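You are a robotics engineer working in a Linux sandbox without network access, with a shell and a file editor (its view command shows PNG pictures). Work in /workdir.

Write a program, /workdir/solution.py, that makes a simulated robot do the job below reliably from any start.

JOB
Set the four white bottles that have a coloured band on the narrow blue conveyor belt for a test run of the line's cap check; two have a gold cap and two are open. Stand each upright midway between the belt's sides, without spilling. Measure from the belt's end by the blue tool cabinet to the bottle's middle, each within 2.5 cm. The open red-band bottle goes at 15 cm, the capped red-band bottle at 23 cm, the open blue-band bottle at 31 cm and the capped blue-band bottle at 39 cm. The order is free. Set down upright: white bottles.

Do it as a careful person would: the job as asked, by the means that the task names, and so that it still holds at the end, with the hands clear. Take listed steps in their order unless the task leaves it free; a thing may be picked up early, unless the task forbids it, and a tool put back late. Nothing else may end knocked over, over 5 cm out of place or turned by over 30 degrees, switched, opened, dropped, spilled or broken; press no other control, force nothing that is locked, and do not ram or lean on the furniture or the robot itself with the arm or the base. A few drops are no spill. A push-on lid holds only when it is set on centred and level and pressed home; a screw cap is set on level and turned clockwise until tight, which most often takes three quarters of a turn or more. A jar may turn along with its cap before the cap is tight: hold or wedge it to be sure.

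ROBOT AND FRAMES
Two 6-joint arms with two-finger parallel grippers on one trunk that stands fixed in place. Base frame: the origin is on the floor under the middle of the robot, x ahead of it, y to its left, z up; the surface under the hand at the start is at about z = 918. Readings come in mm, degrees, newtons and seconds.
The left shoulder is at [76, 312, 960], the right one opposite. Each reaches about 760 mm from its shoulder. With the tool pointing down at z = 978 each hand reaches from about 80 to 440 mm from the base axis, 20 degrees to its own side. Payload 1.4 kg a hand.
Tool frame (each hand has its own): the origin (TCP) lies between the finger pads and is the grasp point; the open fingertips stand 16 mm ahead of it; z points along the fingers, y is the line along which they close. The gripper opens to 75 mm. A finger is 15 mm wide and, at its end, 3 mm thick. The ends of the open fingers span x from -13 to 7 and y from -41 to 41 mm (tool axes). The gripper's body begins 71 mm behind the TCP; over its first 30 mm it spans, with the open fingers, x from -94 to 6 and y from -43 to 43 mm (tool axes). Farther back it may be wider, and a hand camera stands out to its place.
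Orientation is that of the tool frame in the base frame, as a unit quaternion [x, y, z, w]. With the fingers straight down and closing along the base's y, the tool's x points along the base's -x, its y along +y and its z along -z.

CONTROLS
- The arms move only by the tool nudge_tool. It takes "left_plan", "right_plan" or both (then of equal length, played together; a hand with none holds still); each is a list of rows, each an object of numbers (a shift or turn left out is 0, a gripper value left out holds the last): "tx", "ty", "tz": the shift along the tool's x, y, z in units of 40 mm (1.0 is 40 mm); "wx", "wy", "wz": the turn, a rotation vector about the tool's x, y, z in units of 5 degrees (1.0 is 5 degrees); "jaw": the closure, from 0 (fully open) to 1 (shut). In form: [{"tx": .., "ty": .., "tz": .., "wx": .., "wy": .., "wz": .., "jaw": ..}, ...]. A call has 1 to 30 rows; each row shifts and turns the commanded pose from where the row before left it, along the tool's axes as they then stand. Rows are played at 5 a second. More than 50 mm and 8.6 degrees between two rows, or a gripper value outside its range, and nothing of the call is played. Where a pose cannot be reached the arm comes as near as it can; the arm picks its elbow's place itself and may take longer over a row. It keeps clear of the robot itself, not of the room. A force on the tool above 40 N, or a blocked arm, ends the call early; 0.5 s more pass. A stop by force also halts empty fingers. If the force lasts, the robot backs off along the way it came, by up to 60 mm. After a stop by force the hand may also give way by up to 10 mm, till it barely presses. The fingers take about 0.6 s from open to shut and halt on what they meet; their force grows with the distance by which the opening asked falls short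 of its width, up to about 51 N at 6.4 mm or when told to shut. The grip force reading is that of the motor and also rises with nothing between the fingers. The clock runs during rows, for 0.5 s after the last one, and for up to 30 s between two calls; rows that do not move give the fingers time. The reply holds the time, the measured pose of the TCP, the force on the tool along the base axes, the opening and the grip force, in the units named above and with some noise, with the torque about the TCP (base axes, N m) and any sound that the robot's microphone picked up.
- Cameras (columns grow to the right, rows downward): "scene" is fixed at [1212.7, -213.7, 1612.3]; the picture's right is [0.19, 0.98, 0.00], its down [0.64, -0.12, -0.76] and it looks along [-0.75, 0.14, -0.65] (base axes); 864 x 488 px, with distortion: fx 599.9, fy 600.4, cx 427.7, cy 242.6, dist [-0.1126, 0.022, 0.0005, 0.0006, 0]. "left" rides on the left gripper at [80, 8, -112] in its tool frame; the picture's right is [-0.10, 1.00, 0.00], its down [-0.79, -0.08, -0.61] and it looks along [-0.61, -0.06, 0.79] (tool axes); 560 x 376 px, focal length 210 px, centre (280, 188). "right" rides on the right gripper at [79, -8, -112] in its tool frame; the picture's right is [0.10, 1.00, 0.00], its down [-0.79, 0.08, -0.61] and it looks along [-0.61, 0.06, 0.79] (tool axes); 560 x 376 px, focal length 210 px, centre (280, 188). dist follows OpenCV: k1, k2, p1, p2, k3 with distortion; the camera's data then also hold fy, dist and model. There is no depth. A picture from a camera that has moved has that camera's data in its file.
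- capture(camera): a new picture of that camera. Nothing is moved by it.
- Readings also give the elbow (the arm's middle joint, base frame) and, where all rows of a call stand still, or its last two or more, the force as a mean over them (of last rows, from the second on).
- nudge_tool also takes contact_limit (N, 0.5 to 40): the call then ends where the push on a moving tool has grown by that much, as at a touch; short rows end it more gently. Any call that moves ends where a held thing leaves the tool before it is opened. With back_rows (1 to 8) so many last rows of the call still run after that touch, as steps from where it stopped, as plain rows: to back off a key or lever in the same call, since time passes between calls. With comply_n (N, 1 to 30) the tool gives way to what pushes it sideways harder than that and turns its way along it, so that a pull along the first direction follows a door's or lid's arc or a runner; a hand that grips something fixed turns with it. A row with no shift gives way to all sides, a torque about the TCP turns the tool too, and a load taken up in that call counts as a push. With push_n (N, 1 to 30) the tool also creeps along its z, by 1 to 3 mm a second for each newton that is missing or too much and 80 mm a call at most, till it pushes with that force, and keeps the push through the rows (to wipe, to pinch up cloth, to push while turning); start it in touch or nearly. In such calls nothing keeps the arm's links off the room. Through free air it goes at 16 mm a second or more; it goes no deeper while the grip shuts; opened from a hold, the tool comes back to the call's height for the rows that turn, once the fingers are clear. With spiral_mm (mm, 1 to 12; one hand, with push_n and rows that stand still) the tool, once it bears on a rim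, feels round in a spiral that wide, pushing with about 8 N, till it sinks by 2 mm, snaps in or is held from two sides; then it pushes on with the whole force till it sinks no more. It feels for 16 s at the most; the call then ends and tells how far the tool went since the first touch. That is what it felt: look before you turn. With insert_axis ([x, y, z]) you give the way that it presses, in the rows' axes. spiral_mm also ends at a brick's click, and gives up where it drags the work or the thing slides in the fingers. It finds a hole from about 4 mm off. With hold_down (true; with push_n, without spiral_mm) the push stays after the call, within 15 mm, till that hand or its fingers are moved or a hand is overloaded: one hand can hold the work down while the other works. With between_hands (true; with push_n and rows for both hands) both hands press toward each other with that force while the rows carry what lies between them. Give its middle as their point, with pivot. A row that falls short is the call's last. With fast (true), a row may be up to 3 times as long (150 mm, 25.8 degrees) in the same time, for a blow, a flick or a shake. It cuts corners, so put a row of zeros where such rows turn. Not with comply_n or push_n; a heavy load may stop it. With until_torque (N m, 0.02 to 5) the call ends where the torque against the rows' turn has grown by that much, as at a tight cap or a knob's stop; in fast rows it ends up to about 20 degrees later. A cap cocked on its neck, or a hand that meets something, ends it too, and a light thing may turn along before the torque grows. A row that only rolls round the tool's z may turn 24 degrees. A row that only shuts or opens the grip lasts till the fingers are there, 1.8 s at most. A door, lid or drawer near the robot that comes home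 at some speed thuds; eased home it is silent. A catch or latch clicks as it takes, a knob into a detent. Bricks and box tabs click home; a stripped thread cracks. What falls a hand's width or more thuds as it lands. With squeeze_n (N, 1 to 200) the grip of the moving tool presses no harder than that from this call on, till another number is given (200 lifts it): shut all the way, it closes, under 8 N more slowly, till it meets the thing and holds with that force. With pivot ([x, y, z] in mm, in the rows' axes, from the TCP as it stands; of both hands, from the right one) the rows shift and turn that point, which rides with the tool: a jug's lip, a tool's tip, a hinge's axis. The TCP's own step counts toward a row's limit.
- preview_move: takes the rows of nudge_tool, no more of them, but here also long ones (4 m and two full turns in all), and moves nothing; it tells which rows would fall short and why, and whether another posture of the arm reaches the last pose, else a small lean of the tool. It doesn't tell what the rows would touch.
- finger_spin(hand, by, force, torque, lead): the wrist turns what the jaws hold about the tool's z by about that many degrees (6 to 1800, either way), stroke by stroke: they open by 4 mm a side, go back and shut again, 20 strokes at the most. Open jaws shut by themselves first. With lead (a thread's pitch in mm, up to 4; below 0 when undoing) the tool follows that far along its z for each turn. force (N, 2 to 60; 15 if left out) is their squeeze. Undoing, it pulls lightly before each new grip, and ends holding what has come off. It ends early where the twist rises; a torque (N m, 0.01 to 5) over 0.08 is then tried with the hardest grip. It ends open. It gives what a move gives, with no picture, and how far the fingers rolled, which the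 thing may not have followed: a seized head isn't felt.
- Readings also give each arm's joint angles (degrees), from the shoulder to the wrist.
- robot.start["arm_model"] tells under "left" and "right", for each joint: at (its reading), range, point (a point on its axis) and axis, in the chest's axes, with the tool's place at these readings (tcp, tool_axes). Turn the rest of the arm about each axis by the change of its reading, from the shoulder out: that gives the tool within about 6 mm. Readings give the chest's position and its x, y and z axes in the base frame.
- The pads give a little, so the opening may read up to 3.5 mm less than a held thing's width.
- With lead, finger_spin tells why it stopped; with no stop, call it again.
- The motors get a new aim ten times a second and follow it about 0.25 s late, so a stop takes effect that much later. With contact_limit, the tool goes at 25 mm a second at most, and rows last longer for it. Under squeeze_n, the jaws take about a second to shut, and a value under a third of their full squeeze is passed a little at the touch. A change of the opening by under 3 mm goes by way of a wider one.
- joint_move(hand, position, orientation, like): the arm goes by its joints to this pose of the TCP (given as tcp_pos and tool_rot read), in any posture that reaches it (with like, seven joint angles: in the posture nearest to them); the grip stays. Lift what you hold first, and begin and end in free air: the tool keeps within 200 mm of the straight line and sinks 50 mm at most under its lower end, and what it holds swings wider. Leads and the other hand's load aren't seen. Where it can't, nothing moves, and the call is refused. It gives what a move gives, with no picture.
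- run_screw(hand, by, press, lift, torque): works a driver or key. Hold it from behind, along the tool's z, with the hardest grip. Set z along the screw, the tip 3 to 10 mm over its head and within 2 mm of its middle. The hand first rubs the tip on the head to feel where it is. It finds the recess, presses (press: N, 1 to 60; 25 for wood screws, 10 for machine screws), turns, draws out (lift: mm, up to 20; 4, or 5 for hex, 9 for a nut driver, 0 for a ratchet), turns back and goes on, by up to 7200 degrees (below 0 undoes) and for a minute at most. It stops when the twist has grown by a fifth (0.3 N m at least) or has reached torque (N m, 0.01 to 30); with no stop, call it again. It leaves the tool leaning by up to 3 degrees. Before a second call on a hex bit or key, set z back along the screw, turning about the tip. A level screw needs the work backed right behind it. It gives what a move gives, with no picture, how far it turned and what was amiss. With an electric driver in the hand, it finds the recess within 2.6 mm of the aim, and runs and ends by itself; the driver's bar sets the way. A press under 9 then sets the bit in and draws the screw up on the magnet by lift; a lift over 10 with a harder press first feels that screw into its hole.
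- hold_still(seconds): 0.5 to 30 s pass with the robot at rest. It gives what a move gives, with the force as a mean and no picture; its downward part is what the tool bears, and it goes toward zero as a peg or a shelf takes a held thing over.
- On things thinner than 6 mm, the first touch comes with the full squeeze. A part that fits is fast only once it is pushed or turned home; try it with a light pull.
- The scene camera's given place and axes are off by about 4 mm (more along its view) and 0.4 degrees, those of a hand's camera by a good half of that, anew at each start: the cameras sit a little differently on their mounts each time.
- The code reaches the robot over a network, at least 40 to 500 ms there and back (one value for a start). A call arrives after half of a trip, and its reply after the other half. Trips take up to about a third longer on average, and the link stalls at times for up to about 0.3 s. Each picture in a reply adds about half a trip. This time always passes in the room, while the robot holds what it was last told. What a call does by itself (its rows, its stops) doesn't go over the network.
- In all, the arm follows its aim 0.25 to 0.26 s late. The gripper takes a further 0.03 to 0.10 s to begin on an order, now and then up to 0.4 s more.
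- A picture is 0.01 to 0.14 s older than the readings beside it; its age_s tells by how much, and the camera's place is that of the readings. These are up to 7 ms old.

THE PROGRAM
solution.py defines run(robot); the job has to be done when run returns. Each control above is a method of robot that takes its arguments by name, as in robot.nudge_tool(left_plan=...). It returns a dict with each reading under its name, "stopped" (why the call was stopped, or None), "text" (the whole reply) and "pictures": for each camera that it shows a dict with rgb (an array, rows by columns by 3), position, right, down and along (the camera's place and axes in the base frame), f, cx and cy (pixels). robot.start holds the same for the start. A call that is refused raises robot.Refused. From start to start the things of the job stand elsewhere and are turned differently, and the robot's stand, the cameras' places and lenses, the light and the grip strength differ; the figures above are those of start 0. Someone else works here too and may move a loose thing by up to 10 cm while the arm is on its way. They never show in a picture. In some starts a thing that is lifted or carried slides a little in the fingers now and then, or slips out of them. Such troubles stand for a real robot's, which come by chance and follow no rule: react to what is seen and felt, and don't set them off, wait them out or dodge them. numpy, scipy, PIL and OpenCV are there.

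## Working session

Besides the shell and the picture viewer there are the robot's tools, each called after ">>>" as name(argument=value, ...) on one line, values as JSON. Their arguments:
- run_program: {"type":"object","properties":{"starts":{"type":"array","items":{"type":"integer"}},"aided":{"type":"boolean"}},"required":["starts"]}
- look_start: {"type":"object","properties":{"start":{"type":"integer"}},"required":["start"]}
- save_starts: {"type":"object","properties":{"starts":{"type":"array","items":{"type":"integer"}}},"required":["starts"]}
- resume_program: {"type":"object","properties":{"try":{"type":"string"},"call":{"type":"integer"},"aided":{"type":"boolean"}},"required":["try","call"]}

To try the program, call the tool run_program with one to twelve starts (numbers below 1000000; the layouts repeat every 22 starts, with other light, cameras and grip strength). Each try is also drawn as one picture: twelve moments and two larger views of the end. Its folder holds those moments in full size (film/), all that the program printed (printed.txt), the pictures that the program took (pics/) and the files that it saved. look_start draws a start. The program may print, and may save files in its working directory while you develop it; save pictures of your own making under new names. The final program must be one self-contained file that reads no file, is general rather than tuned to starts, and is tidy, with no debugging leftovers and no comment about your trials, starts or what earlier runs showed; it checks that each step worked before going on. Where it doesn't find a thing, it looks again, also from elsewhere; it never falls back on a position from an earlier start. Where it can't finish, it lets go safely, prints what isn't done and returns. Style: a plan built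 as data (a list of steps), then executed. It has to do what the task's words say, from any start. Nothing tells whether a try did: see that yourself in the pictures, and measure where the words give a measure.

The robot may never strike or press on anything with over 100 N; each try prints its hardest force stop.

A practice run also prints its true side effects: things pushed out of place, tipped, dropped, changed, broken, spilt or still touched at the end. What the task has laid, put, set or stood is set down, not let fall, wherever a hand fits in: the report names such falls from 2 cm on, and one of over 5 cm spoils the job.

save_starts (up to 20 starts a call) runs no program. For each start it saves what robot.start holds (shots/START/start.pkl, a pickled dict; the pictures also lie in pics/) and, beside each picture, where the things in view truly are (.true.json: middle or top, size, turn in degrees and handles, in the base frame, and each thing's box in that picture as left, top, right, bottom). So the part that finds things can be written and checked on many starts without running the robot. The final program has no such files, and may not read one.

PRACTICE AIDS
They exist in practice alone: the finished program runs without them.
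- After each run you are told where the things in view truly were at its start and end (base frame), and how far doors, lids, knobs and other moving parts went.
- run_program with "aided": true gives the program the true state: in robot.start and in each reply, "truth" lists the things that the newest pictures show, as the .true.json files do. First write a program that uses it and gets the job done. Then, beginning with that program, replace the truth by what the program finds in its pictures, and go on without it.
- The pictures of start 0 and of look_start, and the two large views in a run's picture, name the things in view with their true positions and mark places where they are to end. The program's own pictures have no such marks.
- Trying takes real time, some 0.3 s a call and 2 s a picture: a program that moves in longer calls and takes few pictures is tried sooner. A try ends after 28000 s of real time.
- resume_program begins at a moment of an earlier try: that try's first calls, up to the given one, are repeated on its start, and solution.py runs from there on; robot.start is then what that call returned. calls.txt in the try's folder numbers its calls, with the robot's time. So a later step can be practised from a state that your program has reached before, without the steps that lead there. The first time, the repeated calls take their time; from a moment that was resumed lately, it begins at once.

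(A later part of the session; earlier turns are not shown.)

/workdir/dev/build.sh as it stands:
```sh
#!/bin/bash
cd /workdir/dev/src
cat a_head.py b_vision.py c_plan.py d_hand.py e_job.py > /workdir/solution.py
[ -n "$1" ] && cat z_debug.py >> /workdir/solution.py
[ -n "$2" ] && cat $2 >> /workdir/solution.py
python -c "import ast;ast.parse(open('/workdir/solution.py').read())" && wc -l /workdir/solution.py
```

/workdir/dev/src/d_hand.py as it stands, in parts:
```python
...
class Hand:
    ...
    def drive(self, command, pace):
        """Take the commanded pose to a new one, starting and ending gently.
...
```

>>> run_program(starts=[130,131,151,138,135,145])

```text
start 130: the program ran to its end; ended at 377 s after 240 calls; force stops 0; side effects: none; picture: runs/023_start130/film.png
truly, at the start (base frame, mm): sample bottle middle [530.0, -319.0, 964.0], turned 103.0 degrees; belt's tail end top [680.0, -190.0, 920.0], turned -180.0 degrees; sample bottle middle [355.0, -174.0, 964.0], turned -172.0 degrees; reject bottle middle [440.0, -87.0, 964.0], turned -171.0 degrees; reject bottle middle [515.0, 33.0, 964.0], turned -139.0 degrees; stop gate middle [622.0, -356.0, 981.0], turned to 0.0 degrees (shut 0.0, open 90.0); inspection lamp switch middle [500.0, -462.0, 951.0], turned to 0.0 degrees (shut 0.0, open 90.0); gold cap middle [355.0, -174.0, 1007.0], turned -172.0 degrees; gold cap middle [440.0, -87.0, 1007.0], turned -171.0 degrees; speed dial middle [805.0, -325.0, 986.0], turned to 45.0 degrees (shut 0.0, open 90.0); direction switch middle [805.0, -235.0, 986.0], turned to 0.0 degrees (shut 0.0, open 90.0); white carton middle [790.0, -530.0, 938.0], turned 177.0 degrees; stop button middle [893.0, -270.0, 982.0],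 slid to -0.0 (shut 0.0, open 4.0); start button middle [893.0, -335.0, 982.0], slid to -0.0 (shut 0.0, open 4.0); microfibre cloth middle [549.0, 599.0, 893.0]; jog button middle [893.0, -205.0, 982.0], slid to -0.0 (shut 0.0, open 4.0)
truly, at the end (base frame, mm): sample bottle middle [677.0, -205.0, 966.0], turned 108.0 degrees; belt's tail end top [680.0, -190.0, 920.0], turned -180.0 degrees; sample bottle middle [679.0, -287.0, 966.0], turned 137.0 degrees; reject bottle middle [678.0, -127.0, 966.0], turned 175.0 degrees; reject bottle middle [681.0, -46.0, 966.0], turned -177.0 degrees; inspection lamp switch middle [500.0, -462.0, 951.0], turned to 0.0 degrees (shut 0.0, open 90.0); microfibre cloth middle [549.0, 599.0, 893.0]; stop gate middle [622.0, -356.0, 981.0], turned to 0.0 degrees (shut 0.0, open 90.0)
truly, parts that move: stop gate turns from 0 (shut) to 90 (open) degrees: 0 at the start, 0 to 0 on the way, 0 at the end; inspection lamp switch turns from 0 (shut) to 90 (open) degrees: 0 at the start, 0 to 0 on the way, 0 at the end; speed dial turns from 0 (shut) to 90 (open) degrees: 45 at the start, 45 to 45 on the way, 45 at the end; direction switch turns from 0 (shut) to 90 (open) degrees: 0 at the start, 0 to 0 on the way, 0 at the end; stop button slides from 0 (shut) to 4 (open) mm: -0 at the start, -0 to -0 on the way, -0 at the end; start button slides from 0 (shut) to 4 (open) mm: -0 at the start, -0 to -0 on the way, -0 at the end; jog button slides from 0 (shut) to 4 (open) mm: -0 at the start, -0 to -0 on the way, -0 at the end; main switch turns from 0 (shut) to 90 (open) degrees: 90 at the start, 90 to 90 on the way, 90 at the end
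Done: the open red-band bottle at 15 cm.
Done: the capped red-band bottle at 23 cm.
Done: the open blue-band bottle at 31 cm.
Done: the capped blue-band bottle at 39 cm.

start 131: the program ran to its end; ended at 368 s after 227 calls; force stops 0; side effects: none; picture: runs/023_start131/film.png
truly, at the start (base frame, mm): sample bottle middle [417.0, -501.0, 964.0], turned -17.0 degrees; belt's tail end top [680.0, -290.0, 920.0], turned -180.0 degrees; sample bottle middle [374.0, -311.0, 964.0], turned 119.0 degrees; reject bottle middle [324.0, -222.0, 964.0], turned -53.0 degrees; reject bottle middle [495.0, -185.0, 964.0], turned 116.0 degrees; gold cap middle [374.0, -311.0, 1007.0], turned 119.0 degrees; gold cap middle [324.0, -222.0, 1007.0], turned -53.0 degrees; stop gate middle [622.0, -456.0, 981.0], turned to 0.0 degrees (shut 0.0, open 90.0); inspection lamp switch middle [500.0, -562.0, 951.0], turned to 0.0 degrees (shut 0.0, open 90.0); direction switch middle [805.0, -335.0, 986.0], turned to 0.0 degrees (shut 0.0, open 90.0); speed dial middle [805.0, -425.0, 986.0], turned to 45.0 degrees (shut 0.0, open 90.0); microfibre cloth middle [549.0, 499.0, 893.0]; main switch middle [805.0, -60.0, 985.0], turned to 90.0 degrees (shut 0.0, open 90.0); jog button middle [893.0, -305.0, 982.0], slid to -0.0 (shut 0.0, open 4.0); counter reset button middle [893.0, -240.0, 982.0], slid to -0.0 (shut 0.0, open 4.0); stop button middle [893.0, -370.0, 982.0], slid to -0.0 (shut 0.0, open 4.0)
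truly, at the end (base frame, mm): sample bottle middle [683.0, -308.0, 966.0], turned 74.0 degrees; belt's tail end top [680.0, -290.0, 920.0], turned -180.0 degrees; sample bottle middle [680.0, -386.0, 966.0], turned 84.0 degrees; reject bottle middle [683.0, -227.0, 966.0], turned -27.0 degrees; reject bottle middle [679.0, -149.0, 966.0], turned 163.0 degrees; microfibre cloth middle [549.0, 499.0, 893.0]; inspection lamp switch middle [500.0, -562.0, 951.0], turned to 0.0 degrees (shut 0.0, open 90.0); stop gate middle [622.0, -456.0, 981.0], turned to 0.0 degrees (shut 0.0, open 90.0); gold cap middle [683.0, -227.0, 1009.0], turned -27.0 degrees
truly, parts that move: stop gate turns from 0 (shut) to 90 (open) degrees: 0 at the start, 0 to 0 on the way, 0 at the end; inspection lamp switch turns from 0 (shut) to 90 (open) degrees: 0 at the start, 0 to 0 on the way, 0 at the end; direction switch turns from 0 (shut) to 90 (open) degrees: 0 at the start, 0 to 0 on the way, 0 at the end; speed dial turns from 0 (shut) to 90 (open) degrees: 45 at the start, 45 to 45 on the way, 45 at the end; main switch turns from 0 (shut) to 90 (open) degrees: 90 at the start, 90 to 90 on the way, 90 at the end; jog button slides from 0 (shut) to 4 (open) mm: -0 at the start, -0 to -0 on the way, -0 at the end; counter reset button slides from 0 (shut) to 4 (open) mm: -0 at the start, -0 to -0 on the way, -0 at the end; stop button slides from 0 (shut) to 4 (open) mm: -0 at the start, -0 to -0 on the way, -0 at the end
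Done: the open red-band bottle at 15 cm.
Done: the capped red-band bottle at 23 cm.
Done: the open blue-band bottle at 31 cm.
Done: the capped blue-band bottle at 39 cm.

start 151: the program ran to its end; ended at 492 s after 294 calls; force stops 0; side effects: none; picture: runs/023_start151/film.png
truly, at the start (base frame, mm): sample bottle middle [484.0, -311.0, 964.0], turned -133.0 degrees; belt's tail end top [730.0, -140.0, 920.0], turned -180.0 degrees; sample bottle middle [431.0, -221.0, 964.0], turned -126.0 degrees; reject bottle middle [381.0, -154.0, 964.0], turned -106.0 degrees; reject bottle middle [479.0, 15.0, 964.0], turned 108.0 degrees; gold cap middle [431.0, -221.0, 1007.0], turned -126.0 degrees; inspection lamp switch middle [550.0, -412.0, 951.0], turned to 0.0 degrees (shut 0.0, open 90.0); gold cap middle [381.0, -154.0, 1007.0], turned -106.0 degrees; tester hood middle [513.0, -770.0, 1046.0], turned to -0.0 degrees (shut 0.0, open 95.0)
truly, at the end (base frame, mm): sample bottle middle [731.0, -156.0, 966.0], turned -127.0 degrees; belt's tail end top [730.0, -140.0, 920.0], turned -180.0 degrees; sample bottle middle [727.0, -238.0, 966.0], turned -163.0 degrees; reject bottle middle [731.0, -79.0, 966.0], turned -114.0 degrees; reject bottle middle [728.0, 0.0, 966.0], turned 97.0 degrees; inspection lamp switch middle [550.0, -412.0, 951.0], turned to 0.0 degrees (shut 0.0, open 90.0)
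truly, parts that move: inspection lamp switch turns from 0 (shut) to 90 (open) degrees: 0 at the start, 0 to 0 on the way, 0 at the end; tester hood turns from 0 (shut) to 95 (open) degrees: -0 at the start, -0 to -0 on the way, -0 at the end; stop gate turns from 0 (shut) to 90 (open) degrees: 0 at the start, 0 to 0 on the way, 0 at the end; main switch turns from 0 (shut) to 90 (open) degrees: 90 at the start, 90 to 90 on the way, 90 at the end; direction switch turns from 0 (shut) to 90 (open) degrees: 0 at the start, 0 to 0 on the way, 0 at the end; emergency stop slides from 0 (shut) to 8 (open) mm: 0 at the start, 0 to 0 on the way, 0 at the end; carton belt switch turns from 0 (shut) to 90 (open) degrees: 0 at the start, 0 to 0 on the way, 0 at the end; counter reset button slides from 0 (shut) to 4 (open) mm: -0 at the start, -0 to -0 on the way, -0 at the end
Looking again, as the move was stopped (stopped in row 10 (right hand): the held thing left the tool; the commanded pose is now the measured one).
Done: the open red-band bottle at 15 cm.
Done: the capped red-band bottle at 23 cm.
Done: the open blue-band bottle at 31 cm.
Done: the capped blue-band bottle at 39 cm.

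start 138: the program ran to its end; ended at 554 s after 267 calls; force stops 0; side effects: none; picture: runs/023_start138/film.png
truly, at the start (base frame, mm): sample bottle middle [380.0, -456.0, 964.0], turned -111.0 degrees; belt's tail end top [629.0, -544.0, 920.0], turned 135.0 degrees; sample bottle middle [343.0, -374.0, 964.0], turned -138.0 degrees; reject bottle middle [499.0, -250.0, 964.0], turned 11.0 degrees; reject bottle middle [555.0, -281.0, 964.0], turned 136.0 degrees; gold cap middle [499.0, -250.0, 1007.0], turned 11.0 degrees; gold cap middle [343.0, -374.0, 1007.0], turned -138.0 degrees; stop gate middle [471.0, -621.0, 981.0], turned to 0.0 degrees (shut 0.0, open 90.0); inspection lamp switch middle [310.0, -610.0, 951.0], turned to 0.0 degrees (shut 0.0, open 90.0); direction switch middle [686.0, -665.0, 986.0], turned to 0.0 degrees (shut 0.0, open 90.0); main switch middle [880.0, -470.0, 985.0], turned to 90.0 degrees (shut 0.0, open 90.0)
truly, at the end (base frame, mm): sample bottle middle [617.0, -556.0, 966.0], turned -127.0 degrees; belt's tail end top [629.0, -544.0, 920.0], turned 135.0 degrees; sample bottle middle [560.0, -614.0, 966.0], turned -167.0 degrees; reject bottle middle [671.0, -502.0, 966.0], turned 17.0 degrees; reject bottle middle [731.0, -444.0, 966.0], turned 92.0 degrees; inspection lamp switch middle [310.0, -610.0, 951.0], turned to 0.0 degrees (shut 0.0, open 90.0); stop gate middle [471.0, -621.0, 981.0], turned to 0.0 degrees (shut 0.0, open 90.0); gold cap middle [560.0, -614.0, 1009.0], turned -167.0 degrees
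truly, parts that move: stop gate turns from 0 (shut) to 90 (open) degrees: 0 at the start, 0 to 0 on the way, 0 at the end; inspection lamp switch turns from 0 (shut) to 90 (open) degrees: 0 at the start, 0 to 0 on the way, 0 at the end; direction switch turns from 0 (shut) to 90 (open) degrees: 0 at the start, 0 to 0 on the way, 0 at the end; main switch turns from 0 (shut) to 90 (open) degrees: 90 at the start, 90 to 90 on the way, 90 at the end; speed dial turns from 0 (shut) to 90 (open) degrees: 45 at the start, 45 to 45 on the way, 45 at the end; jog button slides from 0 (shut) to 4 (open) mm: -0 at the start, -0 to -0 on the way, -0 at the end; counter reset button slides from 0 (shut) to 4 (open) mm: -0 at the start, -0 to -0 on the way, -0 at the end; stop button slides from 0 (shut) to 4 (open) mm: -0 at the start, -0 to -0 on the way, -0 at the end
Looking again, as the open blue-band bottle has slid in the fingers.
Done: the open red-band bottle at 15 cm.
Done: the capped red-band bottle at 23 cm.
Done: the open blue-band bottle at 31 cm.
Done: the capped blue-band bottle at 39 cm.

start 135: the program ran to its end; ended at 701 s after 420 calls; force stops 0; side effects: reject bottle tipped; reject bottle was dropped, not set down; reject bottle was let fall 12 cm into its place; picture: runs/023_start135/film.png
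truly, at the start (base frame, mm): sample bottle middle [570.0, -403.0, 964.0], turned -22.0 degrees; belt's tail end top [680.0, -290.0, 920.0], turned -180.0 degrees; sample bottle middle [402.0, -269.0, 964.0], turned -52.0 degrees; reject bottle middle [373.0, -204.0, 964.0], turned -50.0 degrees; reject bottle middle [440.0, -170.0, 964.0], turned -85.0 degrees; inspection lamp switch middle [500.0, -562.0, 951.0], turned to 0.0 degrees (shut 0.0, open 90.0); microfibre cloth middle [549.0, 499.0, 893.0]; gold cap middle [402.0, -269.0, 1007.0], turned -52.0 degrees; gold cap middle [373.0, -204.0, 1007.0], turned -50.0 degrees
truly, at the end (base frame, mm): sample bottle middle [681.0, -309.0, 966.0], turned -19.0 degrees; belt's tail end top [680.0, -290.0, 920.0], turned -180.0 degrees; sample bottle middle [677.0, -387.0, 966.0], turned -88.0 degrees; reject bottle middle [447.0, -61.0, 935.0], turned -8.0 degrees; reject bottle middle [680.0, -148.0, 966.0], turned -67.0 degrees; stop gate middle [622.0, -456.0, 981.0], turned to 0.0 degrees (shut 0.0, open 90.0); inspection lamp switch middle [500.0, -562.0, 951.0], turned to 0.0 degrees (shut 0.0, open 90.0); gold cap middle [677.0, -387.0, 1009.0], turned -88.0 degrees; microfibre cloth middle [549.0, 499.0, 893.0]; gold cap middle [453.0, -20.0, 934.0], turned -8.0 degrees; direction switch middle [805.0, -335.0, 986.0], turned to 0.0 degrees (shut 0.0, open 90.0); speed dial middle [805.0, -425.0, 986.0], turned to 45.0 degrees (shut 0.0, open 90.0)
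truly, parts that move: inspection lamp switch turns from 0 (shut) to 90 (open) degrees: 0 at the start, 0 to 0 on the way, 0 at the end; stop gate turns from 0 (shut) to 90 (open) degrees: 0 at the start, 0 to 0 on the way, 0 at the end; direction switch turns from 0 (shut) to 90 (open) degrees: 0 at the start, 0 to 0 on the way, 0 at the end; main switch turns from 0 (shut) to 90 (open) degrees: 90 at the start, 90 to 90 on the way, 90 at the end; speed dial turns from 0 (shut) to 90 (open) degrees: 45 at the start, 45 to 45 on the way, 45 at the end; emergency stop slides from 0 (shut) to 8 (open) mm: 0 at the start, 0 to 0 on the way, 0 at the end; carton belt switch turns from 0 (shut) to 90 (open) degrees: 0 at the start, 0 to 0 on the way, 0 at the end; counter reset button slides from 0 (shut) to 4 (open) mm: -0 at the start, -0 to -0 on the way, -0 at the end
Looking again, as the move was stopped (stopped in row 10 (right hand): the held thing left the tool; the commanded pose is now the measured one).
Looking again, as no bottle that is left can be taken.
Looking again, as no bottle that is left can be taken.
Looking again, as no bottle that is left can be taken.
Looking again, as no bottle that is left can be taken.
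Looking again, as no bottle that is left can be taken.
Done: the open red-band bottle at 15 cm.
NOT DONE: the capped red-band bottle at 23 cm.
Done: the open blue-band bottle at 31 cm.
Done: the capped blue-band bottle at 39 cm.

start 145: the program ran to its end; ended at 425 s after 257 calls; force stops 0; side effects: none; picture: runs/023_start145/film.png
truly, at the start (base frame, mm): sample bottle middle [601.0, 260.0, 964.0], turned 127.0 degrees; belt's tail end top [615.0, 559.0, 920.0], turned -135.0 degrees; sample bottle middle [465.0, 221.0, 964.0], turned 3.0 degrees; reject bottle middle [375.0, 309.0, 964.0], turned 143.0 degrees; reject bottle middle [351.0, 513.0, 964.0], turned -57.0 degrees; gold cap middle [375.0, 309.0, 1007.0], turned 143.0 degrees; gold cap middle [465.0, 221.0, 1007.0], turned 3.0 degrees
truly, at the end (base frame, mm): sample bottle middle [625.0, 549.0, 966.0], turned -156.0 degrees; belt's tail end top [615.0, 559.0, 920.0], turned -135.0 degrees; sample bottle middle [684.0, 492.0, 966.0], turned 25.0 degrees; reject bottle middle [569.0, 603.0, 966.0], turned -180.0 degrees; reject bottle middle [513.0, 662.0, 966.0], turned -73.0 degrees; gold cap middle [569.0, 603.0, 1009.0], turned -180.0 degrees
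truly, parts that move: inspection lamp switch turns from 0 (shut) to 90 (open) degrees: 0 at the start, 0 to 0 on the way, 0 at the end; stop gate turns from 0 (shut) to 90 (open) degrees: 0 at the start, 0 to 0 on the way, 0 at the end; direction switch turns from 0 (shut) to 90 (open) degrees: 0 at the start, 0 to 0 on the way, 0 at the end; speed dial turns from 0 (shut) to 90 (open) degrees: 45 at the start, 45 to 45 on the way, 45 at the end; main switch turns from 0 (shut) to 90 (open) degrees: 90 at the start, 90 to 90 on the way, 90 at the end; counter reset button slides from 0 (shut) to 4 (open) mm: -0 at the start, -0 to -0 on the way, -0 at the end; jog button slides from 0 (shut) to 4 (open) mm: -0 at the start, -0 to -0 on the way, -0 at the end; carton belt switch turns from 0 (shut) to 90 (open) degrees: 0 at the start, 0 to 0 on the way, 0 at the end
Done: the open red-band bottle at 15 cm.
Done: the capped red-band bottle at 23 cm.
Done: the open blue-band bottle at 31 cm.
Done: the capped blue-band bottle at 39 cm.
```

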